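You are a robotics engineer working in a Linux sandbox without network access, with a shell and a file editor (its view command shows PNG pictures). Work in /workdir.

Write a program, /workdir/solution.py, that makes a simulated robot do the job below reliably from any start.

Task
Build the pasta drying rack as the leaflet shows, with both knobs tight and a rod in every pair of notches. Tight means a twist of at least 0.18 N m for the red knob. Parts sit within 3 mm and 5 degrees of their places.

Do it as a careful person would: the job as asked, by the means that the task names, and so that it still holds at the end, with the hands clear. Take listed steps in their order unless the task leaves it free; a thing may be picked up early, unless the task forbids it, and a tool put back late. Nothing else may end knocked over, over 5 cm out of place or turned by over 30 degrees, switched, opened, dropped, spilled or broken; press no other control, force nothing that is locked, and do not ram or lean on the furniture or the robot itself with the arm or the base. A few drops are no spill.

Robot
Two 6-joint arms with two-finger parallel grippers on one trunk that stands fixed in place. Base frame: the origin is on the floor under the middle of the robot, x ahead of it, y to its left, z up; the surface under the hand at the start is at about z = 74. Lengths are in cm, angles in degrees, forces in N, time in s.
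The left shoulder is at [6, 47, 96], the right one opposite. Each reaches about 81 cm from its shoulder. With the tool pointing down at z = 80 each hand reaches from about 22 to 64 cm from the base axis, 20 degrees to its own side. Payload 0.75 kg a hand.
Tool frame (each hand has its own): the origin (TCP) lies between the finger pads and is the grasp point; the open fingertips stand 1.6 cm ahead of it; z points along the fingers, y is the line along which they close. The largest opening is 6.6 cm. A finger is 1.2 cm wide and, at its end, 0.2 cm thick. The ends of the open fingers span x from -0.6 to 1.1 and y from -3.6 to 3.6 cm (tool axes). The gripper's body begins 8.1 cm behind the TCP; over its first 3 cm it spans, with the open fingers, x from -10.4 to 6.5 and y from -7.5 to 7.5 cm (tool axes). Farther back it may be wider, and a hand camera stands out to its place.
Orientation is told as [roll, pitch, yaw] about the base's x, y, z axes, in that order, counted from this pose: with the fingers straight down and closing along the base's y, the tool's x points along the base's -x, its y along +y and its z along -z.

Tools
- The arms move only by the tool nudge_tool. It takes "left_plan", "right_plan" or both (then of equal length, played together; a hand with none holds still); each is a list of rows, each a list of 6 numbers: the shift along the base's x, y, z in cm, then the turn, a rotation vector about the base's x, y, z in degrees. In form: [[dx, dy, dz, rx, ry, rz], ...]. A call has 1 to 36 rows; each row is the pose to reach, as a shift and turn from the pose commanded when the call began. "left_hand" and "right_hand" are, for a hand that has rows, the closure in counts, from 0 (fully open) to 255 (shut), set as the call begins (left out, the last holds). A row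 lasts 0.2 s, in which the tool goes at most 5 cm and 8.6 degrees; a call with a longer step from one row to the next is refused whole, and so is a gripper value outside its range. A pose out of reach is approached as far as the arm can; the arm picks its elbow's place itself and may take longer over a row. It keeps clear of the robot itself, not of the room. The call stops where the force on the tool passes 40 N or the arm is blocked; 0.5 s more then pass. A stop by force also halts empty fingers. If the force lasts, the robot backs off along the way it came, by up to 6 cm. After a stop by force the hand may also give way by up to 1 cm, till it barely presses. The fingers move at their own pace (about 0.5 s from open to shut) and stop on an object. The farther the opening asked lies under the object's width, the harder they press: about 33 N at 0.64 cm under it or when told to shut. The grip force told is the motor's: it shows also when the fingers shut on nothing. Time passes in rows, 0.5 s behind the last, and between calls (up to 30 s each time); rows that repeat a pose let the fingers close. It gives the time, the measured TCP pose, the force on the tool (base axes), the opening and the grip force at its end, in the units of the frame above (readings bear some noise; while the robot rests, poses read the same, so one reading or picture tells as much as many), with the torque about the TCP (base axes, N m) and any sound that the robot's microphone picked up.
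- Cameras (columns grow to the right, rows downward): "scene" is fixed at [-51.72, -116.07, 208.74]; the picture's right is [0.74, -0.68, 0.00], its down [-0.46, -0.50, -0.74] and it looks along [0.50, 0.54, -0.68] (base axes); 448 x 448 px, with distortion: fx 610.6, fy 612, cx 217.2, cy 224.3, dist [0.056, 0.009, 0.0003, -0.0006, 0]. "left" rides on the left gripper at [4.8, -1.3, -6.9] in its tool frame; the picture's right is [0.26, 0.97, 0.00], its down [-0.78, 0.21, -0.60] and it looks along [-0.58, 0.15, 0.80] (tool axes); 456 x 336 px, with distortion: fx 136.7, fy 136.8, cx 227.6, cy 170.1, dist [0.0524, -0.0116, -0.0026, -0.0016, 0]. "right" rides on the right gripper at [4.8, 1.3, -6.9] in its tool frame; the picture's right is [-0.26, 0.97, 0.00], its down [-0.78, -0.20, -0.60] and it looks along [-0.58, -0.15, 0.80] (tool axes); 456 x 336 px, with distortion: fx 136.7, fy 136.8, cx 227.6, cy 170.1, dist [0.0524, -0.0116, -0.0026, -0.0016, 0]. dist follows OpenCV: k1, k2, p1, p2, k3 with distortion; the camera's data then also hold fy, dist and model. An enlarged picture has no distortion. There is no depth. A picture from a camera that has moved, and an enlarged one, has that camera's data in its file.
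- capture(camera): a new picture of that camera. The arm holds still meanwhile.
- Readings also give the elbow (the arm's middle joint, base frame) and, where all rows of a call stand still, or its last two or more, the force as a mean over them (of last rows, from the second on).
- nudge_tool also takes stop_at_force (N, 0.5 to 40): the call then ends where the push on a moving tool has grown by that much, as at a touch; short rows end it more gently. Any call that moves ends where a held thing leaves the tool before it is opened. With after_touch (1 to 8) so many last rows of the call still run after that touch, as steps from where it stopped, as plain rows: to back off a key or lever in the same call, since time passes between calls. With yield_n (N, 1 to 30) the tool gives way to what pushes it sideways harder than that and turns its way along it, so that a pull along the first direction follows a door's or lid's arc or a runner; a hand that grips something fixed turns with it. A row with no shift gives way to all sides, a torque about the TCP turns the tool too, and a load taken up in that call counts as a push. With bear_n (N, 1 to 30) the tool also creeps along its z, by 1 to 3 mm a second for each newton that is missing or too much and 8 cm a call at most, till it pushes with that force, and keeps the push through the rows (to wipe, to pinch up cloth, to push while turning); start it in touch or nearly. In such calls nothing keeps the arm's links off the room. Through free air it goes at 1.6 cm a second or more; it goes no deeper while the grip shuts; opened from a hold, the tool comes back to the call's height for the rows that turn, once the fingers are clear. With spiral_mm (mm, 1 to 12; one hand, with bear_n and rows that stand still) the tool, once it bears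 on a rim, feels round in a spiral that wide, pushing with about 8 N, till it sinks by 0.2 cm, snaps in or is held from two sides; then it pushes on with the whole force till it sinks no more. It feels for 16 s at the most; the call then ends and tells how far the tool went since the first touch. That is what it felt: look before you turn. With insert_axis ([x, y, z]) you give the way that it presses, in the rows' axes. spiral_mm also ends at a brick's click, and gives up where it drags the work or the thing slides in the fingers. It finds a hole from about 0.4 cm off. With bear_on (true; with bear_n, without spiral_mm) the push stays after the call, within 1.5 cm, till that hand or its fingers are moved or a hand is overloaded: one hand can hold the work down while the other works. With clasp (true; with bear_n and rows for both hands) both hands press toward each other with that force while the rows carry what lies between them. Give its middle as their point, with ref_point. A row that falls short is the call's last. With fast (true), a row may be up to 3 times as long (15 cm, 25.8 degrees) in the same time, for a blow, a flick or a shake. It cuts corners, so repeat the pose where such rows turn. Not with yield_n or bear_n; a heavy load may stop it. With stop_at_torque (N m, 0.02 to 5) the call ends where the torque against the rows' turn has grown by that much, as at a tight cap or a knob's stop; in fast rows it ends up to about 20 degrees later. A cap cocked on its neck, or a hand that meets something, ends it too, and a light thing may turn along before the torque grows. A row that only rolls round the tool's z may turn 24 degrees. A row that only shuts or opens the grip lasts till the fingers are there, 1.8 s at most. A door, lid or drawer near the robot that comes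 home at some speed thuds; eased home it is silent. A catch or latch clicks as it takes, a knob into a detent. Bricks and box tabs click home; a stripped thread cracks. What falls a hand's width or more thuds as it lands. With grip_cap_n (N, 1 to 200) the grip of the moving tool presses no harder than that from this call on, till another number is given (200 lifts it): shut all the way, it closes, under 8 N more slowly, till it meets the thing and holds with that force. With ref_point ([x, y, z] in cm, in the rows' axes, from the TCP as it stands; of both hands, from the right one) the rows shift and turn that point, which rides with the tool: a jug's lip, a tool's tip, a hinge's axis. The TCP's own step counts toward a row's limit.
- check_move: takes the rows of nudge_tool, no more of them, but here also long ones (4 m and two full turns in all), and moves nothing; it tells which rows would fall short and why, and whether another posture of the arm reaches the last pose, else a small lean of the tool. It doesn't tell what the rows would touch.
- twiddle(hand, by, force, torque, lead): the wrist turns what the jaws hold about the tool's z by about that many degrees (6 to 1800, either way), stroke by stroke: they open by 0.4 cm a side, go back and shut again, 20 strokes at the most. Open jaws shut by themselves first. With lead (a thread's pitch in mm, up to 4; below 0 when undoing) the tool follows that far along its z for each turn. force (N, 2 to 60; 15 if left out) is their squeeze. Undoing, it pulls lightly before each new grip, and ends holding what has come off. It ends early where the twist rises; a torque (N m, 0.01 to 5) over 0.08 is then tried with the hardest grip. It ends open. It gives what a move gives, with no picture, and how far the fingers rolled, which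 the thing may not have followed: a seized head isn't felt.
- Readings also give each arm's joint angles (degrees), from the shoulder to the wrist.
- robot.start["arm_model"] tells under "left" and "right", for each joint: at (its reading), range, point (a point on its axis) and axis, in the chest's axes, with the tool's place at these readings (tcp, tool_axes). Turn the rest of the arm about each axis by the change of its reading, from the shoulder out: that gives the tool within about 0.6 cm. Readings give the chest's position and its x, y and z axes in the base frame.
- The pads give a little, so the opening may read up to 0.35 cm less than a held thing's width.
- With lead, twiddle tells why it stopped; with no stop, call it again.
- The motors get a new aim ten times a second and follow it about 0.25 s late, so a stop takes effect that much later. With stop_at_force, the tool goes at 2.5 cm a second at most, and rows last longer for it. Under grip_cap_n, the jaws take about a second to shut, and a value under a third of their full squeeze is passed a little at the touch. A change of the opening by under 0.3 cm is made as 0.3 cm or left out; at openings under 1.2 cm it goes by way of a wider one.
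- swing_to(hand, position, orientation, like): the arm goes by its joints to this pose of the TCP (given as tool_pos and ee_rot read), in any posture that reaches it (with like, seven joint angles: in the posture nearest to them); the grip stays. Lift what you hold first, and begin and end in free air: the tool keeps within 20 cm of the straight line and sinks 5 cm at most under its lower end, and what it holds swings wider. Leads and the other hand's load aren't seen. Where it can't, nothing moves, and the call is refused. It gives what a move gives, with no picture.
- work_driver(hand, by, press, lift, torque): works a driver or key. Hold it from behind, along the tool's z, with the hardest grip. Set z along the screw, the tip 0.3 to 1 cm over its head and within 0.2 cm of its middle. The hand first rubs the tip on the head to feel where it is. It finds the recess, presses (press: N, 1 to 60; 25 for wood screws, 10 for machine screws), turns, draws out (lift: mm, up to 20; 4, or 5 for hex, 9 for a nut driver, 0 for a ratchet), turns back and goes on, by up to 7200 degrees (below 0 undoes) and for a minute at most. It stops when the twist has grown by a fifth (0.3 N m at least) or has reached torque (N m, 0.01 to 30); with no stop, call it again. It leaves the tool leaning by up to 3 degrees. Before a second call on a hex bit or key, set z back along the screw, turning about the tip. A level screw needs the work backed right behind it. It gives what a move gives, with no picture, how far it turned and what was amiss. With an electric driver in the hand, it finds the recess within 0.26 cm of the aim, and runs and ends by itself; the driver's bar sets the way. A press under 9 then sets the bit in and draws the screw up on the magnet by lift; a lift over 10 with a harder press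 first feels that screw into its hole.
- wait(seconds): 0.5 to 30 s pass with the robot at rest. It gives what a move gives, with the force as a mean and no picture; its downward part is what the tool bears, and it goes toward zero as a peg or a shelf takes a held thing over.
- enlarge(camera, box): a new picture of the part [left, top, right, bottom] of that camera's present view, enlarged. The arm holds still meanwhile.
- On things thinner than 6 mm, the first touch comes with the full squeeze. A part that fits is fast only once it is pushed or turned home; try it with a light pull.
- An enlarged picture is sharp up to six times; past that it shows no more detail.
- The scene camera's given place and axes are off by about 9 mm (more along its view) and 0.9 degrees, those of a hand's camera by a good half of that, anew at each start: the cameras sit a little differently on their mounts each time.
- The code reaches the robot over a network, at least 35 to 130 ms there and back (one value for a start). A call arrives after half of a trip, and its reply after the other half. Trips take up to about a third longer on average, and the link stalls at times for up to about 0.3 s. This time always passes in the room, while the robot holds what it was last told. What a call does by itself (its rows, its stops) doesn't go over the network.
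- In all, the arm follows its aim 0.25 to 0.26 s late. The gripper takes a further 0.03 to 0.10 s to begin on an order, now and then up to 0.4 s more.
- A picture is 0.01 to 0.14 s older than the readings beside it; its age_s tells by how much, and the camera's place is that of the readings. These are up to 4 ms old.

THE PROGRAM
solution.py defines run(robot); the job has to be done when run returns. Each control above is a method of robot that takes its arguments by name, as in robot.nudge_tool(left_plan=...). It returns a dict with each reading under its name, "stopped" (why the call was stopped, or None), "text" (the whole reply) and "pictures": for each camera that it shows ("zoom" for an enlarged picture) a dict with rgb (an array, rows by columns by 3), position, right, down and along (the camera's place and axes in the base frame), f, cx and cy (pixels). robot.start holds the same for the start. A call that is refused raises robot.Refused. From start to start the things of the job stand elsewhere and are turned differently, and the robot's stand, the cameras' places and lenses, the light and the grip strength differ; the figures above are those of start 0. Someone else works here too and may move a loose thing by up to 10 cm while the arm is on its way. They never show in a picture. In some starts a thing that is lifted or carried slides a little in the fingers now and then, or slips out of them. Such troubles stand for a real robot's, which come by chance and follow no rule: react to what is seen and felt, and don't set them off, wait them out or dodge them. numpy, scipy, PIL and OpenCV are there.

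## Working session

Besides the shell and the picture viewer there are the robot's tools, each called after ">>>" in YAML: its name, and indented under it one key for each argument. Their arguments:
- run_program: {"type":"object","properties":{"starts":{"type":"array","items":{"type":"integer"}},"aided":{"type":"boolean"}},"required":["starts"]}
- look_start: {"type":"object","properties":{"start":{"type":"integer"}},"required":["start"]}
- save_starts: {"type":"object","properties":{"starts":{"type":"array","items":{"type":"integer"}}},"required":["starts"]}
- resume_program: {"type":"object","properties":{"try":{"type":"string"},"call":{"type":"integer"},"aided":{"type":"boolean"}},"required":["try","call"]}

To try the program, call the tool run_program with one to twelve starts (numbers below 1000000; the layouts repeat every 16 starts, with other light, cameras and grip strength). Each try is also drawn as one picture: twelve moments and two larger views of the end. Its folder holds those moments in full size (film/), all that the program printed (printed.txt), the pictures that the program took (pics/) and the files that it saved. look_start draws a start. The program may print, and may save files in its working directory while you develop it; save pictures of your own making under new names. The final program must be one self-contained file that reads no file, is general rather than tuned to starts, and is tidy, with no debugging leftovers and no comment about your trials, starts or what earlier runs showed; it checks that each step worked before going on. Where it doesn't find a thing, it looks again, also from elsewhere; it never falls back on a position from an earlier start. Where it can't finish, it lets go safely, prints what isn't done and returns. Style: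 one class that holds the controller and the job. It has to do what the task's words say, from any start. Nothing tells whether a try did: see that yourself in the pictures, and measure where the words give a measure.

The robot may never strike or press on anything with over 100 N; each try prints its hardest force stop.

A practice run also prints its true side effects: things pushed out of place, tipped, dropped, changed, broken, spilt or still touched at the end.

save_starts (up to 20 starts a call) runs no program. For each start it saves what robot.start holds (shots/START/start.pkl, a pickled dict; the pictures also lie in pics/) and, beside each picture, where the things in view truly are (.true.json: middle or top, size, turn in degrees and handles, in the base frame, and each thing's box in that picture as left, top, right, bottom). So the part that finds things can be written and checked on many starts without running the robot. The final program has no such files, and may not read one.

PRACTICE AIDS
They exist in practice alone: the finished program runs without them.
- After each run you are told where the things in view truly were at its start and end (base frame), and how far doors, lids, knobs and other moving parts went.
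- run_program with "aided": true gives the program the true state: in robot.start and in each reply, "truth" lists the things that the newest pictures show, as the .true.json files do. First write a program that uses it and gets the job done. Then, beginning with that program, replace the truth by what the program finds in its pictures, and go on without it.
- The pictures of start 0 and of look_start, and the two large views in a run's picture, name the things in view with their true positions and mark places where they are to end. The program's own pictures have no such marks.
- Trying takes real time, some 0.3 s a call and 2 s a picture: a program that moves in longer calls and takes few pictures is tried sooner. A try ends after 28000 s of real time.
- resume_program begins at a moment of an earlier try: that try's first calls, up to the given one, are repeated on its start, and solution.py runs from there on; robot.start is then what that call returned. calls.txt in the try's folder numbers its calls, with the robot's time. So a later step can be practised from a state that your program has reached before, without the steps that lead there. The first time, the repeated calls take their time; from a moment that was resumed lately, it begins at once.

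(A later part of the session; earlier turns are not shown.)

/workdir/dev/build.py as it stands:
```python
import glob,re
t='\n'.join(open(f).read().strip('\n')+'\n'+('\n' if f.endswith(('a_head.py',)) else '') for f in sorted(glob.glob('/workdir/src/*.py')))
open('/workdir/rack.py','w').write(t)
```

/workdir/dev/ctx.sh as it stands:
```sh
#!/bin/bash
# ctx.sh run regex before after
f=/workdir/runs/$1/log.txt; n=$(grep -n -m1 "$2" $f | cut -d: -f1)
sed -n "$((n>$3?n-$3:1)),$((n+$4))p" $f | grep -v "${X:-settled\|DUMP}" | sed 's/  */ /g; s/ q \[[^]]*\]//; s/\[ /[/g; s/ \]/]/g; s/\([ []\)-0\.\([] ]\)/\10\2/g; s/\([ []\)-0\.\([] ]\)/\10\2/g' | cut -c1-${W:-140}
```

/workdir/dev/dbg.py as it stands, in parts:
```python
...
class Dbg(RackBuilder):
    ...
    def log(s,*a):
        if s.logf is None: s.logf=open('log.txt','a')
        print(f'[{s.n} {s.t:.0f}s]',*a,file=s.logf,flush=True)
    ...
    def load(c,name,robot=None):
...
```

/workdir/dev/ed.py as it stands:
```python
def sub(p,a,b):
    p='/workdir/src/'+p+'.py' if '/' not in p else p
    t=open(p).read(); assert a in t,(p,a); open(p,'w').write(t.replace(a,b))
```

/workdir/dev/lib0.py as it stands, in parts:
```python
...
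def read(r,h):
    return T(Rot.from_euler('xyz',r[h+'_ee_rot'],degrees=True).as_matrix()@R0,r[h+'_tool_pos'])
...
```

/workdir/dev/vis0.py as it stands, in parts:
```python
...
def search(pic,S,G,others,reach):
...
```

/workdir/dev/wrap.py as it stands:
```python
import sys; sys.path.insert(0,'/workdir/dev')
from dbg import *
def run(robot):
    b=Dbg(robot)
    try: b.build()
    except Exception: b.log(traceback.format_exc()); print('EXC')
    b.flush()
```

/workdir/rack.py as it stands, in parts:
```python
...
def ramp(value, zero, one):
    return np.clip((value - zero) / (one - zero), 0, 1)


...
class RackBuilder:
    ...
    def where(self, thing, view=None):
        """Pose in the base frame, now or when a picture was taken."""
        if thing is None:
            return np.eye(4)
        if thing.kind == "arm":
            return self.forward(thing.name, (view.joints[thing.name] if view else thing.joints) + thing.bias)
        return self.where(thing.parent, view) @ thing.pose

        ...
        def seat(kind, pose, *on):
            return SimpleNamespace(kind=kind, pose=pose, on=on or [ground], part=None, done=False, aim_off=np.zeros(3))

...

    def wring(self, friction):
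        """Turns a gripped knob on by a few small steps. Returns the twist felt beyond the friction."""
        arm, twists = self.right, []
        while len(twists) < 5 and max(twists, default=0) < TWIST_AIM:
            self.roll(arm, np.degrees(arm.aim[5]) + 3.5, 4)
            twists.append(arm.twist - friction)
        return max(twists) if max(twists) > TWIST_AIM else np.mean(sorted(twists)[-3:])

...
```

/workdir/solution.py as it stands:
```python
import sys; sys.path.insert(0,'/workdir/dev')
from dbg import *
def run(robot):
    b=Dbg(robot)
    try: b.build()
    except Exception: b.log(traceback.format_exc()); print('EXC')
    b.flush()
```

```bash
cd /workdir/dev; python3 - <<'E'
from ed import sub
sub('c_vision','''        u = np.log(colours[..., 0] / colours[..., 1]) - green[0] - 0.27 + 0.15 * ramp(colours[..., 0], 225, 258)  # red clips first
        v = np.log(colours[..., 2] / colours[..., 1]) - green[1] - 0.15
''','''        glare = ramp(colours, 220, 258)  # highlights wash the colour out
        u = np.log(colours[..., 0] / colours[..., 1]) - green[0] - 0.27 + 0.14 * glare[..., 0]
        v = np.log(colours[..., 2] / colours[..., 1]) - green[1] - 0.15 - 0.08 * glare[..., 1]
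''')
E
python3 build.py; python3 reg.py '035*' 027_start2* 2>/dev/null | tail -12; cp wrap.py ../solution.py
```

```text
start28 base 0.79>0.79 bearer 0.77>0.77 knob 0.70>0.70 rod 0.83>0.83 tray 0.67>0.67 upright 0.84>0.84
start29 base 0.81>0.81 bearer 0.81>0.81 knob 0.75>0.75 rod 0.85>0.85 tray 0.73>0.73 upright 0.82>0.82
start30 base 0.84>0.84 bearer 0.83>0.83 knob nan>nan tray 0.75>0.75 upright 0.82>0.82
start31 base 0.83>0.83 bearer 0.72>0.72 knob 0.76>0.76 rod 0.84>0.85 tray 0.80>0.80 upright 0.86>0.86
start32 base 0.69>0.69 bearer 0.79>0.79 knob 0.65>0.65 rod 0.84>0.84 tray 0.63>0.63 upright 0.83>0.83
start34 base 0.77>0.77 bearer 0.82>0.82 knob 0.72>0.72 rod 0.82>0.84 tray 0.79>0.79 upright 0.84>0.84
base [[0.63, 0.71, 0.82], [0.63, 0.71, 0.82]]
bearer [[0.37, 0.64, 0.83], [0.37, 0.64, 0.83]]
knob [[0.6, 0.65, 0.73], [0.6, 0.65, 0.73]]
tray [[0.43, 0.58, 0.79], [0.43, 0.59, 0.79]]
upright [[0.73, 0.78, 0.85], [0.73, 0.78, 0.85]]
rod [[0.71, 0.79, 0.85], [0.77, 0.8, 0.84]]
```

>>> run_program:
  starts: [33,35,36,37,38,39]

```text
start 33: the program ran to its end; ended at 946 s after 688 calls; force stops 0; side effects: none; picture: runs/036_start33/film.png
truly, at the start (base frame, cm): rack base middle [49.0, -7.3, 75.5], turned -91.0 degrees; flour tray middle [39.0, -52.4, 74.9], turned 84.0 degrees; square upright middle [46.1, -25.9, 75.3], turned -88.0 degrees; notched bearer middle [27.8, -5.4, 74.9], turned -92.0 degrees; square upright middle [45.8, -35.2, 75.3], turned -89.0 degrees; notched bearer middle [36.9, -8.5, 74.9], turned -96.0 degrees; drying rod middle [45.0, 35.8, 75.6], turned -1.0 degrees; drying rod middle [45.0, 32.6, 75.6], turned -1.0 degrees; drying rod middle [42.6, 46.3, 74.7], turned -11.0 degrees; drying rod middle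 [44.9, 26.2, 75.6], turned -1.0 degrees; drying rod middle [44.8, 23.0, 75.6], turned -1.0 degrees; drying rod middle [44.8, 19.8, 75.6], turned -1.0 degrees; drying rod middle [44.7, 16.6, 75.6], turned -1.0 degrees; drying rod middle [44.7, 13.4, 75.6], turned -1.0 degrees; red knob middle [30.2, -38.4, 75.1], turned 113.0 degrees; red knob middle [30.9, -28.1, 75.1], turned -34.0 degrees
truly, at the end (base frame, cm): rack base middle [42.9, -21.8, 75.5], turned -90.0 degrees; flour tray middle [43.0, -21.9, 77.5], turned 90.0 degrees; square upright middle [42.8, -33.3, 85.4], turned -89.0 degrees; notched bearer middle [42.8, -33.3, 94.5], turned 179.0 degrees; square upright middle [42.9, -10.3, 85.4], turned -90.0 degrees; notched bearer middle [42.9, -10.3, 94.5], turned 179.0 degrees; drying rod middle [48.9, -21.9, 95.0], turned 90.0 degrees; drying rod middle [39.7, -21.8, 95.0], turned 90.0 degrees; drying rod middle [46.1, -21.8, 95.0], turned -90.0 degrees; drying rod middle [31.3, -21.7, 95.0], turned -90.0 degrees; drying rod middle [54.4, -21.9, 95.0], turned -90.0 degrees; drying rod middle [34.1, -21.7, 95.0], turned -90.0 degrees; drying rod middle [36.8, -21.6, 95.0], turned -90.0 degrees; drying rod middle [51.7, -21.7, 95.0], turned 90.0 degrees; red knob middle [42.8, -33.3, 96.5], turned -103.0 degrees; red knob middle [42.9, -10.3, 96.5], turned -42.0 degrees
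The rack is built.

start 35: the program ran to its end; ended at 1209 s after 863 calls; force stops 0; side effects: none; picture: runs/036_start35/film.png
truly, at the start (base frame, cm): rack base middle [57.3, -16.6, 75.5], turned 97.0 degrees; flour tray middle [54.6, -57.6, 74.9], turned 38.0 degrees; square upright middle [56.0, -36.3, 75.3], turned -91.0 degrees; notched bearer middle [33.6, -13.9, 74.9], turned -82.0 degrees; square upright middle [51.1, -41.1, 75.3], turned -92.0 degrees; notched bearer middle [42.8, -18.3, 74.9], turned -88.0 degrees; drying rod middle [49.7, 26.5, 75.6], turned -4.0 degrees; drying rod middle [48.4, 41.4, 74.7], turned -28.0 degrees; drying rod middle [49.3, 20.1, 75.6], turned -4.0 degrees; drying rod middle [49.1, 16.9, 75.6], turned -4.0 degrees; drying rod middle [48.9, 13.7, 75.6], turned -4.0 degrees; drying rod middle [48.6, 10.5, 75.6], turned -4.0 degrees; drying rod middle [48.4, 7.3, 75.6], turned -4.0 degrees; drying rod middle [48.2, 4.1, 75.6], turned -4.0 degrees; red knob middle [35.5, -44.0, 75.1], turned 161.0 degrees; red knob middle [36.7, -50.5, 75.1], turned 103.0 degrees
truly, at the end (base frame, cm): rack base middle [42.5, -18.9, 75.5], turned 106.0 degrees; flour tray middle [42.5, -19.0, 77.5], turned -74.0 degrees; square upright middle [39.2, -7.9, 85.4], turned -72.0 degrees; notched bearer middle [39.2, -7.9, 94.5], turned -164.0 degrees; square upright middle [45.7, -30.0, 85.4], turned -72.0 degrees; notched bearer middle [45.7, -29.9, 94.5], turned 16.0 degrees; drying rod middle [36.7, -20.5, 95.0], turned -74.0 degrees; drying rod middle [48.3, -17.2, 95.0], turned -74.0 degrees; drying rod middle [53.6, -15.6, 95.0], turned -74.0 degrees; drying rod middle [31.4, -22.2, 95.0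], turned -74.0 degrees; drying rod middle [51.0, -16.5, 95.0], turned -74.0 degrees; drying rod middle [34.0, -21.3, 95.0], turned -74.0 degrees; drying rod middle [45.6, -18.0, 95.0], turned -74.0 degrees; drying rod middle [39.4, -19.8, 95.0], turned -74.0 degrees; red knob middle [39.2, -7.9, 96.5], turned 149.0 degrees; red knob middle [45.7, -30.0, 96.5], turned -152.0 degrees
264 knob 2 has slid in the fingers
425 knob 1 is not where it was
The rack is built.

start 36: the program ran to its end; ended at 1094 s after 837 calls; force stops 0; side effects: none; picture: runs/036_start36/film.png
truly, at the start (base frame, cm): rack base middle [43.8, -13.4, 75.5], turned -95.0 degrees; flour tray middle [42.1, -61.4, 74.9], turned -22.0 degrees; square upright middle [45.5, -33.8, 75.3], turned -92.0 degrees; notched bearer middle [24.5, -19.1, 74.9], turned 95.0 degrees; square upright middle [44.1, -43.3, 75.3], turned -117.0 degrees; notched bearer middle [30.9, -17.6, 74.9], turned -85.0 degrees; drying rod middle [40.2, 27.6, 75.6], turned -4.0 degrees; drying rod middle [40.0, 24.4, 75.6], turned -4.0 degrees; drying rod middle [43.6, 39.8, 74.7], turned 161.0 degrees; drying rod middle [39.6, 18.0, 75.6], turned -4.0 degrees; drying rod middle [39.4, 14.8, 75.6], turned -4.0 degrees; drying rod middle [39.2, 11.6, 75.6], turned -4.0 degrees; drying rod middle [39.0, 8.4, 75.6], turned -4.0 degrees; drying rod middle [38.8, 5.3, 75.6], turned -4.0 degrees; red knob middle [24.5, -56.2, 75.1], turned 82.0 degrees; red knob middle [23.1, -35.7, 75.1], turned 68.0 degrees
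truly, at the end (base frame, cm): rack base middle [44.3, -20.6, 75.5], turned -69.0 degrees; flour tray middle [44.3, -20.6, 77.5], turned -69.0 degrees; square upright middle [48.4, -31.3, 85.4], turned -68.0 degrees; notched bearer middle [48.4, -31.3, 94.5], turned -160.0 degrees; square upright middle [40.1, -9.8, 85.4], turned -67.0 degrees; notched bearer middle [40.1, -9.8, 94.5], turned 21.0 degrees; drying rod middle [38.7, -22.8, 95.0], turned -69.0 degrees; drying rod middle [52.5, -17.4, 95.0], turned -69.0 degrees; drying rod middle [41.3, -21.7, 95.0], turned 111.0 degrees; drying rod middle [33.5, -24.8, 95.0], turned -69.0 degrees; drying rod middle [55.2, -16.5, 95.0], turned -69.0 degrees; drying rod middle [36.1, -23.9, 95.0], turned -69.0 degrees; drying rod middle [47.3, -19.5, 95.0], turned 111.0 degrees; drying rod middle [49.9, -18.5, 95.0], turned -69.0 degrees; red knob middle [40.1, -9.8, 96.5], turned 39.0 degrees; red knob middle [48.4, -31.3, 96.5], turned 121.0 degrees
103 upright 2 slipped out of the right hand
240 bearer 1 seems not to sit
748 rod 1 slipped out of the left hand
The rack is built.

start 37: the program ran to its end; ended at 1014 s after 787 calls; force stops 0; side effects: none; picture: runs/036_start37/film.png
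truly, at the start (base frame, cm): rack base middle [47.8, -9.2, 75.5], turned -88.0 degrees; flour tray middle [46.2, -50.0, 74.9], turned -70.0 degrees; square upright middle [46.4, -30.6, 75.3], turned -93.0 degrees; notched bearer middle [24.0, -7.8, 74.9], turned -89.0 degrees; square upright middle [40.9, -35.8, 75.3], turned -90.0 degrees; notched bearer middle [30.7, -8.8, 74.9], turned -89.0 degrees; drying rod middle [37.2, 32.1, 75.6], turned -1.0 degrees; drying rod middle [45.6, 40.3, 74.7], turned -175.0 degrees; drying rod middle [37.1, 25.7, 75.6], turned -1.0 degrees; drying rod middle [37.1, 22.5, 75.6], turned -1.0 degrees; drying rod middle [37.0, 19.3, 75.6], turned -1.0 degrees; drying rod middle [36.9, 16.1, 75.6], turned -1.0 degrees; drying rod middle [36.9, 12.9, 75.6], turned -1.0 degrees; drying rod middle [36.8, 9.7, 75.6], turned -1.0 degrees; red knob middle [25.9, -36.5, 75.1], turned -164.0 degrees; red knob middle [24.2, -43.2, 75.1], turned -142.0 degrees
truly, at the end (base frame, cm): rack base middle [43.6, -19.9, 75.5], turned -74.0 degrees; flour tray middle [43.7, -20.0, 77.5], turned 106.0 degrees; square upright middle [40.5, -8.9, 85.4], turned -73.0 degrees; notched bearer middle [40.5, -8.9, 94.5], turned -165.0 degrees; square upright middle [46.7, -31.0, 85.4], turned -73.0 degrees; notched bearer middle [46.7, -31.0, 94.5], turned 15.0 degrees; drying rod middle [49.4, -18.5, 95.0], turned -74.0 degrees; drying rod middle [46.7, -19.0, 95.0], turned -74.0 degrees; drying rod middle [54.8, -16.9, 95.0], turned -74.0 degrees; drying rod middle [32.4, -23.1, 95.0], turned 106.0 degrees; drying rod middle [35.2, -22.4, 95.0], turned -74.0 degrees; drying rod middle [52.1, -17.5, 95.0], turned 106.0 degrees; drying rod middle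 [37.9, -21.6, 95.0], turned -74.0 degrees; drying rod middle [40.5, -20.8, 95.0], turned 106.0 degrees; red knob middle [46.7, -31.0, 96.5], turned -121.0 degrees; red knob middle [40.5, -8.9, 96.5], turned -126.0 degrees
47 upright 2 slipped out of the right hand
75 upright 2 is not where it was
The rack is built.

start 38: the program ran to its end; ended at 1062 s after 782 calls; force stops 0; side effects: none; picture: runs/036_start38/film.png
truly, at the start (base frame, cm): rack base middle [44.4, 4.7, 75.5], turned -77.0 degrees; flour tray middle [54.9, -38.9, 74.9], turned 107.0 degrees; square upright middle [38.0, -15.7, 75.3], turned -81.0 degrees; notched bearer middle [23.3, 7.3, 74.9], turned -97.0 degrees; square upright middle [34.9, -23.8, 75.3], turned -96.0 degrees; notched bearer middle [30.6, 3.6, 74.9], turned -95.0 degrees; drying rod middle [47.2, 49.1, 75.6], turned -14.0 degrees; drying rod middle [46.4, 46.0, 75.6], turned -14.0 degrees; drying rod middle [45.6, 42.9, 75.6], turned -14.0 degrees; drying rod middle [44.9, 39.8, 75.6], turned -14.0 degrees; drying rod middle [44.1, 36.7, 75.6], turned -14.0 degrees; drying rod middle [43.4, 33.6, 75.6], turned -14.0 degrees; drying rod middle [42.6, 30.5, 75.6], turned -14.0 degrees; drying rod middle [41.8, 27.4, 75.6], turned -14.0 degrees; red knob middle [23.4, -10.4, 75.1], turned 8.0 degrees; red knob middle [27.7, -32.5, 75.1], turned 135.0 degrees
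truly, at the end (base frame, cm): rack base middle [43.5, -21.8, 75.5], turned -76.0 degrees; flour tray middle [43.6, -21.8, 77.5], turned -77.0 degrees; square upright middle [46.3, -33.0, 85.4], turned -75.0 degrees; notched bearer middle [40.8, -10.6, 94.5], turned 13.0 degrees; square upright middle [40.8, -10.6, 85.4], turned -75.0 degrees; notched bearer middle [46.3, -33.0, 94.5], turned 13.0 degrees; drying rod middle [46.7, -21.2, 95.0], turned -76.0 degrees; drying rod middle [37.7, -23.3, 95.0], turned -76.0 degrees; drying rod middle [35.0, -23.8, 95.0], turned -76.0 degrees; drying rod middle [52.1, -19.9, 95.0], turned -76.0 degrees; drying rod middle [32.3, -24.5, 95.0], turned -76.0 degrees; drying rod middle [54.9, -19.3, 95.0], turned -76.0 degrees; drying rod middle [40.4, -22.6, 95.0], turned 104.0 degrees; drying rod middle [49.4, -20.4, 95.0], turned -76.0 degrees; red knob middle [46.3, -33.0, 96.5], turned 80.0 degrees; red knob middle [40.8, -10.6, 96.5], turned 28.0 degrees
330 knob 2 does not show in the right hand
689 rod 4 is not where it was
The rack is built.

start 39: the program ran to its end; ended at 975 s after 753 calls; force stops 0; side effects: none; picture: runs/036_start39/film.png
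truly, at the start (base frame, cm): rack base middle [52.7, -20.5, 75.5], turned -99.0 degrees; flour tray middle [64.0, -67.8, 74.9], turned 13.0 degrees; square upright middle [52.6, -40.2, 75.3], turned -98.0 degrees; notched bearer middle [31.9, -11.8, 74.9], turned -94.0 degrees; square upright middle [45.8, -49.4, 75.3], turned -80.0 degrees; notched bearer middle [39.5, -18.9, 74.9], turned -90.0 degrees; drying rod middle [52.2, 34.7, 74.7], turned -8.0 degrees; drying rod middle [47.9, 19.2, 75.6], turned 8.0 degrees; drying rod middle [48.4, 16.1, 75.6], turned 8.0 degrees; drying rod middle [48.8, 12.9, 75.6], turned 8.0 degrees; drying rod middle [49.2, 9.7, 75.6], turned 8.0 degrees; drying rod middle [49.6, 6.6, 75.6], turned 8.0 degrees; drying rod middle [50.1, 3.4, 75.6], turned 8.0 degrees; drying rod middle [50.5, 0.2, 75.6], turned 8.0 degrees; red knob middle [37.5, -57.5, 75.1], turned 11.0 degrees; red knob middle [35.2, -36.4, 75.1], turned 7.0 degrees
truly, at the end (base frame, cm): rack base middle [48.2, -26.5, 75.5], turned -85.0 degrees; flour tray middle [48.2, -26.6, 77.5], turned -85.0 degrees; square upright middle [47.1, -15.1, 85.4], turned -85.0 degrees; notched bearer middle [49.2, -37.9, 94.5], turned -176.0 degrees; square upright middle [49.2, -37.9, 85.4], turned -84.0 degrees; notched bearer middle [47.1, -15.1, 94.5], turned -175.0 degrees; drying rod middle [54.2, -25.9, 95.0], turned -85.0 degrees; drying rod middle [42.1, -27.1, 95.0], turned -85.0 degrees; drying rod middle [36.6, -27.7, 95.0], turned -85.0 degrees; drying rod middle [59.7, -25.4, 95.0], turned -85.0 degrees; drying rod middle [39.4, -27.4, 95.0], turned -85.0 degrees; drying rod middle [56.9, -25.6, 95.0], turned -85.0 degrees; drying rod middle [51.3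, -26.1, 95.0], turned -85.0 degrees; drying rod middle [45.0, -26.9, 95.0], turned -85.0 degrees; red knob middle [47.1, -15.1, 96.5], turned 134.0 degrees; red knob middle [49.2, -37.9, 96.5], turned 10.0 degrees
The rack is built.
```

```bash
cd /workdir/dev; cat > chk.py <<'E'
# stdin lines: name yaw basex basey trayx trayy then 8 rod x y
import sys,numpy as np
for l in sys.stdin:
    w=l.split()
    if not w: continue
    a=np.radians(float(w[1])); P=np.array(w[2:],float).reshape(-1,2); R=P[2:]
    c=R-R.mean(0); t=np.linalg.svd(c)[2][0]
    ax=np.array([np.cos(a),np.sin(a)]); ay=np.array([-ax[1],ax[0]])
    d=(P[1:]-P[0]); al=d@ax; ac=d@ay; o=np.argsort(ac[1:])
    print(w[0],'tray',np.round([al[0],ac[0]],2),'axial',np.round(al[1:][o],2),'across',np.round(ac[1:][o]-np.array([-11.6,-8.8,-6,-3.2,3.2,6,8.8,11.6]),2))
E
python3 chk.py <<'E'
33 -90 42.9 -21.8 43 -21.9 48.9 -21.9 39.7 -21.8 46.1 -21.8 31.3 -21.7 54.4 -21.9 34.1 -21.7 36.8 -21.6 51.7 -21.7
35 106 42.5 -18.9 42.5 -19 36.7 -20.5 48.3 -17.2 53.6 -15.6 31.4 -22.2 51 -16.5 34 -21.3 45.6 -18 39.4 -19.8
36 -69 44.3 -20.6 44.3 -20.6 38.7 -22.8 52.5 -17.4 41.3 -21.7 33.5 -24.8 55.2 -16.5 36.1 -23.9 47.3 -19.5 49.9 -18.5
37 -74 43.6 -19.9 43.7 -20 49.4 -18.5 46.7 -19 54.8 -16.9 32.4 -23.1 35.2 -22.4 52.1 -17.5 37.9 -21.6 40.5 -20.8
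38 -76 43.5 -21.8 43.6 -21.8 46.7 -21.2 37.7 -23.3 35 -23.8 52.1 -19.9 32.3 -24.5 54.9 -19.3 40.4 -22.6 49.4 -20.4
39 -85 48.2 -26.5 48.2 -26.6 54.2 -25.9 42.1 -27.1 36.6 -27.7 59.7 -25.4 39.4 -27.4 56.9 -25.6 51.3 -26.1 45 -26.9
E
cd ..; for s in 33 35 36 37 38 39; do echo "== $s"; tac runs/036_start$s/log.txt | grep -m 14 " seat " | grep "rod" | sed 's/.*own/own/; s/  */ /g' | awk '{printf "%s ", $0; print ""}' | sed 's/.*base \[ *\([^ ]*\) *\([^ ]*\) *\([^ ]*\).*/\3/' | tr '\n' ' '; echo; grep -h "WRUNG\|FILLED knob" runs/036_start$s/log.txt | sed 's/.*WRUNG//; s/.*FILLED.*/|/; s/friction/f/; s/grip/g/' | tr '\n' ' '; echo; grep -h "LOWERED.*False\|THREAD False" runs/036_start$s/log.txt | sed 's/  */ /g' | cut -c1-120; done
```

```text
33 tray [0.1 0.1] axial [-0.1 -0.1 -0.2 -0.   0.   0.1 -0.1  0.1] across [ 0.   0.  -0.1  0.   0.   0.   0.  -0.1]
35 tray [-0.1   0.03] axial [ 0.11 -0.04  0.04  0.01 -0.01  0.06  0.04 -0.11] across [ 0.02 -0.03 -0.04 -0.03  0.03  0.02  0.03 -0.02]
36 tray [0. 0.] axial [ 0.05  0.14  0.05 -0.05  0.05  0.05 -0.05  0.08] across [ 0.01 -0.04 -0.02  0.01 -0.01 -0.02  0.    0.05]
37 tray [0.12 0.07] axial [-0.01  0.09  0.06  0.01 -0.01  0.25  0.04  0.2 ] across [-0.05  0.04  0.05 -0.03  0.03 -0.04  0.03 -0.01]
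38 tray [0.02 0.1 ] axial [-0.09 -0.12  0.05  0.03  0.19  0.07  0.24  0.33] across [ 0.08  0.07  0.01 -0.    0.05  0.06  0.    0.07]
39 tray [ 0.1  -0.01] axial [ 0.18  0.13  0.07  0.12 -0.13 -0.07 -0.14 -0.09] across [-0.06 -0.04 -0.13 -0.02 -0.08  0.03 -0.05 -0.05]
== 33
-0.05 -0.01 -0.14 0.11 0.11 0.04 0.02 0.06 
 0.23 f 0.02 g 32.9  0.29 f 0.02 g 32.9 |  0.29 f 0.02 g 32.6 | 
== 35
-0.04 -0.03 -0.1 -0.06 -0.16 0.08 0. -0.03 
 0.21 f 0.04 g 23.4  0.23 f 0.04 g 24.2  0.21 f 0.04 g 23.7  0.22 f 0.04 g 23.5 |  0.17 f 0.04 g 23.9  0.17 f 0.04 g 23.9  0.19 f 0.04 g 24.0  0.17 f 0.04 g 23.9  0.18 f 0.04 g 23.9  0.19 f 0.04 g 24.3 | 
[129 172s] LOWERED upright False [ 0.82 0.16 2.03 0.3 -1.11 -0.03] radial [0.87 0.02]
[167 219s] LOWERED upright False [ 0.5 0.13 1.96 0.14 -0.73 -0.35] radial [0.54 0.05]
[259 333s] THREAD False [ 0.03 0.09 1.2 -0.12 -0.25 -68.72]
[316 410s] THREAD False [ 0.07 -0.13 1.13 -0.53 0.12 -68.84]
== 36
-0.05 0.09 -0.02 0. 0.05 -0.1 0.04 0. 
 0.33 f 0.05 g 28.9 |  0.19 f 0.04 g 29.2  0.17 f 0.04 g 29.0  0.19 f 0.04 g 29.1  0.19 f 0.04 g 29.2  0.17 f 0.04 g 29.0  0.16 f 0.04 g 28.3 | 
[182 228s] LOWERED upright False [ 0.71 0.27 1.85 0.5 -1. 0.15] radial [0.79 0.08]
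[194 239s] LOWERED upright False [ 0.91 0.35 1.83 0.55 -1.07 -0.25] radial [1.01 0.13]
== 37
0.02 -0.04 0.01 0.18 0.05 0. -0. 0.13 
 0.2 f 0.03 g 28.0  0.3 f 0.03 g 27.7 |  0.24 f 0.03 g 28.1  0.23 f 0.03 g 27.7  0.25 f 0.03 g 28.4  0.26 f 0.03 g 27.6 | 
[169 207s] LOWERED tray False [ 0.18 0.06 0.43 0.13 -0.56 -0.08] radial [-0.07 -0.18]
[179 215s] LOWERED tray False [ 0.21 -0.04 0.47 0.12 -0.56 0.09] radial [-0.17 -0.13]
== 38
0.01 0.16 -0.01 0.04 -0.09 0.15 -0.13 0.26 
 0.32 f 0.04 g 30.2 |  0.18 f 0.04 g 30.4  0.17 f 0.04 g 29.6  0.18 f 0.04 g 30.2  0.18 f 0.04 g 29.7  0.16 f 0.04 g 30.5  0.19 f 0.04 g 30.0 | 
== 39
0.05 -0.1 0.08 0.03 0.14 -0.07 0.17 -0.03 
 0.2 f 0.02 g 21.6  0.21 f 0.02 g 22.1  0.19 f 0.02 g 22.0  0.19 f 0.02 g 21.9  0.2 f 0.02 g 21.6 |  0.2 f 0.04 g 22.3  0.3 f 0.04 g 22.3 | 
[117 149s] LOWERED upright False [ 0.58 0.34 1.75 0.52 -0.67 0.16] radial [0.54 0.45]
[129 160s] LOWERED upright False [ 0.56 -0.12 1.74 -0.32 -0.51 -0.27] radial [ 0.59 -0.06]
[600 767s] LOWERED rod False [ 0.19 0.1 0.59 0.31 -0.42 0.07] radial [ 0.16 -0.15]
```

```bash
cd /workdir; python3 - <<'E'
import re,numpy as np
np.set_printoptions(precision=2,suppress=True,linewidth=200)
for s in (33,35,36,37,38,39):
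    L=open(f'runs/036_start{s}/log.txt').read().split('\n')
    print('==',s); cur=[]
    for l in L:
        m=re.search(r'rolled True (-1[456]\d) twist (\S+) o 2',l)
        if m: cur.append(float(m[2]))
        if 'regrip' in l: cur=[]
        if 'WRUNG' in l: print(' ',cur,end='')
        if 'FILLED knob' in l: print()
E
grep -h "LOWERED upright" runs/036*/log.txt | sed 's/  */ /g' | cut -c1-120
```

```text
== 33
  [0.2, 0.28, 0.26, 0.24, 0.24]  [0.32]
  [0.07, 0.31]
== 35
  [0.08, 0.23, 0.2, 0.24, 0.27]  [0.3, 0.25, 0.24, 0.24, 0.27]  [0.26, 0.26, 0.24, 0.24, 0.22]  [0.29, 0.27, 0.22, 0.23, 0.23]
  [0.05, 0.21, 0.22, 0.15, 0.21]  [0.23, 0.22, 0.2, 0.2, 0.2]  [0.19, 0.2, 0.23, 0.26, 0.22]  [0.22, 0.2, 0.21, 0.19, 0.18]  [0.21, 0.24, 0.2, 0.23, 0.21]  [0.24, 0.24, 0.21, 0.24, 0.21]
== 36
  [0.17, 0.32, 0.38]
  [0.07, 0.23, 0.26, 0.15, 0.19]  [0.22, 0.19, 0.17, 0.19, 0.23]  [0.23, 0.22, 0.21, 0.18, 0.24]  [0.24, 0.2, 0.2, 0.25, 0.16]  [0.24, 0.2, 0.17, 0.18, 0.17]  [0.23, 0.18, 0.17, 0.19, 0.2]
== 37
  [0.07, 0.26, 0.18, 0.14, 0.26]  [0.23, 0.33]
  [0.06, 0.25, 0.27, 0.27, 0.19]  [0.27, 0.24, 0.24, 0.25, 0.26]  [0.3, 0.26, 0.23, 0.25, 0.24]  [0.29, 0.3, 0.27, 0.25, 0.26]
== 38
  [0.02, 0.23, 0.31, 0.35]
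  [0.0, 0.2, 0.09, 0.17, 0.29]  [0.23, 0.17, 0.08, 0.11, 0.23]  [0.27, 0.15, 0.08, 0.12, 0.24]  [0.26, 0.19, 0.13, 0.13, 0.22]  [0.22, 0.2, 0.11, 0.08, 0.2]  [0.3, 0.2, 0.15, 0.12, 0.19]
== 39
  [0.04, 0.25, 0.16, 0.18, 0.23]  [0.31, 0.21, 0.16, 0.19, 0.2]  [0.23, 0.21, 0.18, 0.2, 0.15]  [0.25, 0.18, 0.16, 0.16, 0.22]  [0.27, 0.21, 0.17, 0.18, 0.21]
  [0.05, 0.26, 0.24, 0.23, 0.16]  [0.26, 0.35]
[138 168s] LOWERED upright True [ 0.37 0.01 -0.82 0.9 1.17 -0.48] radial [0.32 0.07]
[170 208s] LOWERED upright True [ 0.4 -0.01 -0.4 -0.03 0.33 0.05] radial [0.39 0.04]
[129 172s] LOWERED upright False [ 0.82 0.16 2.03 0.3 -1.11 -0.03] radial [0.87 0.02]
[139 182s] LOWERED upright True [ 0.45 0.13 -0.08 0.27 -0.39 -0.24] radial [0.48 0.06]
[167 219s] LOWERED upright False [ 0.5 0.13 1.96 0.14 -0.73 -0.35] radial [0.54 0.05]
[180 232s] LOWERED upright True [ 0.4 0.17 -0.08 0.39 0.08 -0.76] radial [0.42 0.12]
[155 193s] LOWERED upright True [ 0.17 0.12 -0.04 -0.15 0.12 -0.57] radial [0.19 0.07]
[182 228s] LOWERED upright False [ 0.71 0.27 1.85 0.5 -1. 0.15] radial [0.79 0.08]
[194 239s] LOWERED upright False [ 0.91 0.35 1.83 0.55 -1.07 -0.25] radial [1.01 0.13]
[207 251s] LOWERED upright True [ 0.21 0.07 -0.12 0.05 0.02 -0.25] radial [0.22 0.01]
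[214 250s] LOWERED upright True [ 0.33 0.05 0.04 0.1 -0.09 -0.12] radial [0.34 0. ]
[241 287s] LOWERED upright True [ 0.32 0.12 -0.02 0.26 -0.05 -0.44] radial [0.34 0.08]
[161 183s] LOWERED upright True [ 0.45 0.15 0.14 0.03 -0.36 0.03] radial [0.47 0.12]
[186 215s] LOWERED upright True [ 0.32 0.15 -0.08 0.65 -0.04 -0.22] radial [0.33 0.15]
[117 149s] LOWERED upright False [ 0.58 0.34 1.75 0.52 -0.67 0.16] radial [0.54 0.45]
[129 160s] LOWERED upright False [ 0.56 -0.12 1.74 -0.32 -0.51 -0.27] radial [ 0.59 -0.06]
[142 172s] LOWERED upright True [ 0.26 0.02 -0.08 0.24 -0.05 -0.23] radial [0.26 0.07]
[172 205s] LOWERED upright True [ 0.38 -0.03 -0.26 0.14 0.5 -0.12] radial [0.36 0.02]
```

```bash
cd /workdir; W=150 X='DUMP\|v [0-9]' dev/ctx.sh 036_start35 "LOWERED upright False" 9 22;  W=150 X='DUMP\|v [0-9]' dev/ctx.sh 036_start39 "LOWERED upright False" 6 32
```

```text
[124 167s] drive right 1 0.9s at [45.56 -30.2 83.85] miss [-0.02 0.06 0.07 -0.1 0.08 0.07] F [-0.9, -1.2, -2.7] o 2.53
[124 167s] settled True [0.04 0.09 0.01 -0.28 0.34 -0.08]
[126 168s] drive right 1 1.5s at [45.65 -30.13 83.52] miss [-0.02 0.02 -0.04 -0.05 0.31 0] F [-2.2, -2.0, 4.3] o 2.53
[126 168s] settled True [-0.05 0.02 -0.04 -0.05 0.31 0]
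[127 170s] drive right 1 1.1s at [45.97 -30.04 83.15] miss [-0.33 -0.07 -0.71 -0.28 1.14 0.13] F [-5.2, -3.7, 11.0] o 2.54
[129 172s] pushed 5.0 [46.13 -30.01 83.16] [-3.5, -2.4, 9.4]
[129 172s] LOWERED upright False [0.82 0.16 2.03 0.3 -1.11 -0.03] radial [0.87 0.02]
[130 173s] drive right 3 1.3s at [46.18 -29.9 86.44] miss [-0.05 -0.1 -0.29 -0.19 0.27 -0.18] F [3.5, 2.0, -8.4] o 2.53
[131 174s] drive right 3 1.2s at [43.08 -30.94 85.06] miss [-0.04 0.05 0.21 0.11 0 0.03] F [2.4, 0.5, 2.8] o 2.53
[133 176s] drive right 3 1.8s at [45.64 -30.12 83.91] miss [0.1 0.04 0.02 0.01 -0.25 0.12] F [-2.9, -1.1, 3.7] o 2.53
[133 176s] settled True [0.13 0.04 0.02 0.01 -0.25 0.12]
[135 178s] drive right 1 1.7s at [45.79 -30.11 83.62] miss [-0.08 0.01 -0.15 0.23 -0.14 0.12] F [-3.0, -3.5, 4.6] o 2.53
[135 178s] settled True [-0.06 0.04 -0.15 0.23 -0.14 0.12]
[136 179s] drive right 1 1.2s at [45.7 -30.07 82.38] miss [0.01 -0.03 0.03 -0.17 0.06 -0.2] F [-4.1, -1.0, 3.9] o 2.53
[137 180s] drive right 1 1.1s at [45.66 -30.08 81.15] miss [0.05 -0.01 -0.14 -0.15 0.36 -0.05] F [-6.2, -2.9, 7.4] o 2.53
[139 182s] pushed 10 [45.75 -30.05 81.03] [-4.1, -1.6, 5.6]
[139 182s] LOWERED upright True [0.45 0.13 -0.08 0.27 -0.39 -0.24] radial [0.48 0.06]
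[141 185s] drive right 5 1.4s at [40.34 -31.38 82.69] miss [-0.2 -0.2 -0.13 -0.46 0.47 -0.15] F [1.9, 1.1, -7.4] o 3.63
[142 185s] FILLED upright 2 0.03 [0.01 0 -0.01 -0.16 0.22 0.12]
[112 144s] drive right 1 1.4s at [46.32 -15.63 83.36] miss [0.11 0.23 -0.01 0.1 -0.09 0.04] F [-2.3, -4.4, 2.3] o 2.53
[113 145s] drive right 1 0.8s at [46.33 -15.63 83.37] miss [0.02 0.17 0.12 0.26 -0.33 0.47] F [-0.3, -2.2, -1.0] o 2.53
[114 146s] drive right 1 0.8s at [46.34 -15.5 83.43] miss [0.02 0.05 0.05 -0.18 -0.16 0.21] F [-1.0, -2.4, -1.6] o 2.53
[114 146s] settled True [0.08 0.05 -0.08 -0.43 0.08 -0.13]
[115 146s] drive right 1 1.0s at [46.55 -15.15 82.81] miss [-0.13 -0.25 -0.5 -0.25 0.74 -0.55] F [-4.8, -5.5, 7.0] o 2.53
[117 149s] pushed 5.0 [46.71 -15.07 82.74] [-0.3, -2.0, 5.7]
[117 149s] LOWERED upright False [0.58 0.34 1.75 0.52 -0.67 0.16] radial [0.54 0.45]
[118 150s] drive right 3 1.2s at [46.91 -14.79 85.79] miss [-0.19 -0.28 -0.05 -0.23 0.15 -0.57] F [3.2, 5.1, -7.7] o 2.53
[119 151s] drive right 3 1.2s at [43.84 -15.79 85.23] miss [-0.08 0.15 0.01 0 0.14 0.25] F [3.7, 5.4, -7.4] o 2.53
[121 153s] drive right 3 1.8s at [46.24 -15.33 83.83] miss [0.32 -0.11 -0.04 0.33 -0.16 -0.03] F [-3.7, -4.6, 2.9] o 2.53
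[122 154s] drive right 1 0.8s at [46.54 -15.32 83.63] miss [0.03 -0.12 0.16 -0.15 -0.01 -0.06] F [-3.3, -5.4, 3.3] o 2.53
[122 154s] settled True [0.03 -0.14 0.16 -0.15 -0.01 -0.06]
[124 155s] drive right 1 1.3s at [46.57 -15.31 83.56] miss [0 -0.14 -0.25 -0.31 0.06 -0.04] F [1.0, 0.8, 1.7] o 2.53
[125 156s] drive right 1 0.7s at [46.6 -15.39 83.55] miss [-0.05 -0.04 -0.06 -0.17 0.26 -0.19] F [1.6, 0.8, -0.8] o 2.53
[126 156s] drive right 1 0.8s at [46.6 -15.49 83.52] miss [-0.03 0.05 -0.08 -0.03 0.2 0.14] F [-0.9, 0.7, -1.5] o 2.53
[126 156s] settled True [-0.04 0.05 -0.21 0.04 0.03 0.23]
[127 157s] drive right 1 1.0s at [46.66 -15.49 82.7] miss [-0.1 0.04 -0.44 0.73 0.58 -0.36] F [-4.0, -4.1, 9.3] o 2.53
[129 160s] pushed 5.0 [46.71 -15.47 82.69] [-3.6, -3.5, 5.8]
[129 160s] LOWERED upright False [0.56 -0.12 1.74 -0.32 -0.51 -0.27] radial [0.59 -0.06]
[130 161s] drive right 3 1.2s at [46.71 -15.65 85.41] miss [0. 0.18 0.28 0.29 -0.34 0.12] F [2.9, 6.6, -7.6] o 2.53
[131 162s] drive right 3 1.2s at [43.58 -15.62 85.25] miss [-0.12 0.03 -0.11 0.18 0.21 0.07] F [3.2, 6.1, -7.1] o 2.53
[133 164s] drive right 3 1.7s at [46.09 -15.48 83.52] miss [0.16 0.12 0.2 0.17 -0.16 0.18] F [-3.0, -3.9, 2.9] o 2.53
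[134 164s] drive right 1 0.8s at [46.18 -15.28 83.64] miss [-0.03 -0.1 0.05 -0.22 -0.19 -0.3] F [1.8, 2.3, -4.8] o 2.53
[134 164s] settled True [0.06 -0.12 0.07 -0.28 0.16 -0.35]
[136 166s] drive right 1 1.3s at [46.21 -15.28 83.29] miss [0.06 -0.12 -0.2 0.08 0.23 -0.4] F [-3.4, -4.0, 3.0] o 2.53
[137 166s] drive right 1 0.8s at [46.2 -15.49 83.27] miss [0.01 0.09 -0.01 -0.03 0 0.33] F [-0.2, -1.6, -1.0] o 2.53
[138 167s] drive right 1 0.7s at [46.21 -15.39 83.27] miss [-0.01 0 0.02 -0.03 -0.09 0.04] F [0.6, 1.9, -3.1] o 2.53
```

```bash
cd /workdir/dev; cat > rods.py <<'E'
from views import *
import re,glob
for d in sorted(sum([glob.glob(f'/workdir/runs/{p}') for p in sys.argv[1:]],[])):
    L=open(d+'/log.txt').read().split('\n')
    if not os.path.exists(d+'/f15.pkl'): continue
    b=Dbg.load(d+'/f15.pkl'); ax=b.where(b.base)[:3,0]; low=None; R={}
    vec=lambda s: np.array(s.split(),float)
    for l in L:
        if m:=re.search(r'LOWERED rod True \[([^]]*)',l): low=vec(m[1])[:3]@ax
        if m:=re.search(r'FILLED (rod \d) \S+ \[([^]]*)',l): R[m[1]]=[low,vec(m[2])[:3]@ax,np.nan,np.nan]
        if (m:=re.search(r'seat (rod \d) \S+ own \[([^]]*)\] base \[([^]]*)',l)) and m[1] in R: R[m[1]][2:]=vec(m[2])@ax,vec(m[3])[2]
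    ys=np.array([next(p for p in b.parts if p.name==k).seat.pose[1,3] for k in R]); A=np.array(list(R.values()))[np.argsort(ys)].T
    print(d[-7:]); [print('  ',n,a) for n,a in zip(('lowered','filled ','final  ','vs base'),A)]
E
python3 rods.py '036*'; W=130 X='DUMP\|v [0-9]* [btu]' ./ctx.sh 036_start38 "FILLED rod" 22 0
```

```text
start33
   lowered [-0.03  0.07 -0.07  0.04  0.03  0.11 -0.05  0.04]
   filled  [-0.03  0.05 -0.11  0.01 -0.02  0.08 -0.03  0.01]
   final   [ 0.08  0.14 -0.11 -0.03 -0.02  0.09  0.01  0.02]
   vs base [ 0.02  0.11 -0.14 -0.05 -0.01  0.11  0.04  0.06]
start35
   lowered [ 0.04 -0.07 -0.04 -0.02  0.   -0.06  0.07 -0.1 ]
   filled  [ 0.06 -0.08 -0.08 -0.03 -0.06 -0.08  0.09 -0.08]
   final   [ 0.06 -0.12 -0.07 -0.02 -0.05 -0.09  0.04 -0.08]
   vs base [ 0.   -0.16 -0.1  -0.04 -0.03 -0.06  0.08 -0.03]
start36
   lowered [-0.01 -0.01 -0.09  0.07  0.04 -0.01 -0.13  0.04]
   filled  [-0.1  -0.08 -0.08 -0.06  0.04 -0.04 -0.12  0.03]
   final   [ 0.04  0.03 -0.04 -0.08  0.04 -0.05 -0.17 -0.07]
   vs base [ 0.04  0.05 -0.02 -0.05  0.09  0.   -0.1   0.  ]
start37
   lowered [ 0.05  0.05  0.02 -0.   -0.09  0.07 -0.12 -0.03]
   filled  [ 0.05  0.07  0.05  0.03 -0.1   0.09 -0.11 -0.01]
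   final   [ 0.06  0.1   0.04  0.04 -0.06  0.14 -0.05  0.06]
   vs base [-0.    0.05  0.01  0.02 -0.04  0.18  0.    0.13]
start38
   lowered [-0.02  0.03  0.04  0.01  0.11 -0.    0.04  0.14]
   filled  [ 0.   -0.    0.08  0.01  0.11 -0.01  0.05  0.15]
   final   [-0.01  0.01  0.07  0.06  0.15  0.01  0.09  0.18]
   vs base [-0.13 -0.09 -0.01  0.01  0.16  0.04  0.15  0.26]
start39
   lowered [-0.01  0.04  0.09  0.08 -0.08  0.03 -0.11 -0.  ]
   filled  [ 0.02 -0.02  0.04  0.07 -0.12  0.01 -0.08  0.  ]
   final   [ 0.13  0.1   0.04  0.01 -0.13 -0.01 -0.1  -0.05]
   vs base [ 0.17  0.14  0.08  0.05 -0.1   0.03 -0.07 -0.03]
[503 678s] v 127 rod 3 OK q=0.87/0.50 n=139 d [0.01 0.14 0.05 0.05 -0.04 -0.21]
[504 682s] drive right 31 4.4s at [56.31 -26.34 99.54] miss [-0.2 0.2 -0.11 0.5 0.21 0.12] F [-6.6, -3.0, -2.2] o 0.86
[505 684s] drive right 1 1.1s at [55.68 -26.14 98.39] miss [-0.06 -0.13 0.11 -0.29 0.07 0.22] F [8.9, 3.8, -1.2] o 0.86
[506 684s] v 128 rod 3 OK q=0.85/0.50 n=136 d [-0.01 -0.02 0. -0.07 0.05 -0.04]
[507 685s] drive right 1 1.5s at [56.05 -26.16 97.15] miss [0.09 0.05 0.09 -0.08 -0.28 0.12] F [-1.9, -1.7, 1.6] o 0.86
[507 685s] settled True [0.08 0.05 0.07 -0.08 -0.28 0.12]
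[508 685s] v 129 rod 3 OK q=0.80/0.50 n=138 d [-0.04 -0.03 0. -0.16 0.23 -0.02]
[509 686s] drive right 1 1.3s at [56.17 -26.12 96.89] miss [-0.03 0.02 -0.14 -0.11 0.25 -0.12] F [0.4, -0.1, 2.8] o 0.86
[509 686s] settled True [-0.02 0.02 -0.15 -0.11 0.25 -0.12]
[510 687s] drive right 1 1.0s at [56.22 -26.22 95.62] miss [-0.08 0.12 -0.07 0.24 0.14 0.] F [0.4, -1.0, 3.2] o 0.86
[510 687s] settled True [-0.08 0.12 -0.03 0.24 0.14 0.]
[510 687s] LOWERED rod True [0.08 -0.12 0.18 -0.24 -0.14 0] radial [-0.11 -0.1]
[512 690s] drive right 4 1.5s at [53.3 -26.82 100.76] miss [-0.05 -0.01 0.03 0.01 -0.26 -0.18] F [8.9, 4.3, -0.3] o 1.98
[513 690s] v 130 rod 3 OK q=0.83/0.50 n=228 d [-0.07 0. 0.15 0.23 -0.11 0.03]
[513 690s] FILLED rod 3 0.16 [0.06 -0.14 0.03 -0.03 -0.01 -0.17]
```

```bash
cd /workdir/dev; cat > /tmp/e.py <<'E'
from views import *
import glob
for d in sorted(glob.glob('/workdir/runs/03[56]*')):
    if not os.path.exists(d+'/f15.pkl'): continue
    o=[]
    for f in (5,6,7,8,9,11,15):
        b=Dbg.load(d+f'/f{f:02d}.pkl'); o.append([np.degrees(gap(b.where(b.base)@s.pose,b.where(s.part))[5]) for s in b.seats[3:5]])
    u=[np.degrees(gap(b.where(b.base)@s.pose,b.where(s.part))[5]) for s in b.seats[1:3]]
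    print(d[-7:],np.array(o).T.round(1).tolist(),np.round(u,1))
E
PYTHONPATH=.:$PYTHONPATH python3 /tmp/e.py; W=130 X='DUMP\|settled' ./ctx.sh 036_start38 "FILLED knob" 24 0
```

```text
start28 [[-0.0, -1.1, -0.8, -0.5, -0.6, -0.5, -0.7], [1.5, 1.5, -1.1, -1.0, -1.0, -1.0, 1.1]] [-0.3  1.6]
start29 [[2.4, -0.7, 1.6, -0.7, -0.7, -0.6, -0.6], [0.2, 1.0, -0.9, -0.7, -0.8, -0.7, -0.1]] [-0.   1.4]
start31 [[1.0, -0.9, 0.2, 0.3, 0.4, -0.4, -0.1], [-0.1, 0.2, -1.1, -0.7, -0.8, -0.8, -0.8]] [0.  0.3]
start32 [[0.1, -0.9, 1.3, -0.6, -0.4, -0.6, -0.6], [0.6, 0.9, -1.2, -1.2, -1.6, -1.6, -0.4]] [0.4 0.5]
start34 [[0.3, 0.4, 1.3, 0.3, 0.5, 0.5, 0.5], [0.1, 1.5, -0.7, -0.6, -0.6, -0.6, -0.7]] [1.  0.1]
start33 [[0.0, -0.8, -0.2, -0.2, -0.5, -0.4, -0.4], [-0.3, -0.7, -0.6, -0.5, -0.4, -0.5, -0.5]] [0.9 0.1]
start35 [[0.0, -1.0, 0.3, -0.9, -1.0, -1.0, -0.8], [-0.3, -0.1, -0.1, 0.2, -0.2, 0.0, 0.4]] [0.  1.8]
start36 [[-0.2, -1.4, 1.1, 1.0, 0.7, 0.6, 0.5], [-0.2, 0.2, -1.0, -0.9, -0.8, -0.9, -0.9]] [ 2.4 -0.8]
start37 [[-0.2, -0.8, 1.0, -0.9, -0.8, -0.7, -0.7], [0.3, 1.2, -1.1, -1.1, -0.9, -0.3, -0.4]] [-0.1  0.5]
start38 [[-0.3, -0.8, -0.2, -0.9, -0.6, -0.6, -0.8], [-0.2, 0.4, -1.1, -1.0, -0.8, -0.5, -0.7]] [0.4 0.6]
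start39 [[-0.0, -0.7, 1.4, 1.4, 1.2, 1.1, 1.0], [-0.8, 0.0, -1.4, -0.9, -0.8, -0.7, -0.7]] [ 1.5 -0.1]
[309 404s] v 85 knob 1 OK q=0.72/0.50 n=85 d [-0.01 0. 0.02 -0.06 0.21 0.]
[310 406s] regrip 0.02
[311 407s] rolled True -157 twist 0.02 o 2.9 z 97.47
[312 408s] rolled True -155 twist 0.23 o 2.9 z 97.47
[313 409s] rolled True -152 twist 0.31 o 2.9 z 97.47
[314 410s] rolled True -148 twist 0.35 o 2.9 z 97.47
[314 410s] WRUNG 0.32 friction 0.04 grip 30.2
[316 412s] rolled True -159 twist -0.01 o 3.99 z 97.5
[317 412s] v 86 base 1 OK q=0.82/0.52 n=95 d [0. 0 0.01 0.01 0.03 0.06]
[317 412s] v 86 tray 1 OK q=0.66/0.43 n=131 d [-0.02 -0.03 0 0.02 0.01 0.08]
[317 412s] v 86 upright 2 OK q=0.83/0.50 n=68 d [0 -0.01 0. 0. 0. 0.02]
[317 412s] v 86 bearer 1 OK q=0.58/0.41 n=88 d [-0.01 -0.01 0.02 0.16 0.08 -0.18]
[317 412s] v 86 knob 1 OK q=0.68/0.48 n=85 d [-0.04 0.01 0.05 -0.02 0.17 0]
[318 414s] regrip 0.01
[319 415s] rolled True -162 twist -0.02 o 2.84 z 97.5
[321 418s] drive right 5 1.4s at [45.81 -32.89 103.52] miss [0.1 0.1 -0.03 0.07 0.1 0.05] F [1.9, 0.5, -3.0] o 3.96
[322 418s] v 87 base 1 OK q=0.77/0.51 n=139 d [0.01 0.03 -0.01 0.04 -0.01 -0.02]
[322 418s] v 87 tray 1 OK q=0.59/0.31 n=124 d [-0.01 -0.01 -0.01 -0.01 0. 0.09]
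[322 418s] v 87 upright 2 OK q=0.86/0.50 n=72 d [0 0. -0.01 0.01 -0.05 0.39]
[322 418s] v 87 bearer 1 OK q=0.79/0.50 n=97 d [-0.02 0.01 -0.03 0.24 -0.02 2.9]
[322 418s] v 87 bearer 2 OK q=0.81/0.50 n=47 d [-0.01 0.01 -0.01 0.08 0.02 -0.21]
[322 418s] v 87 knob 1 OK q=0.81/0.50 n=60 d [-0.01 -0.01 -0.04 -0.05 -0.03 0]
[322 418s] FILLED knob 1 0.04 [0 -0.01 -0.03 -0.82 -0.29 170.5]
```

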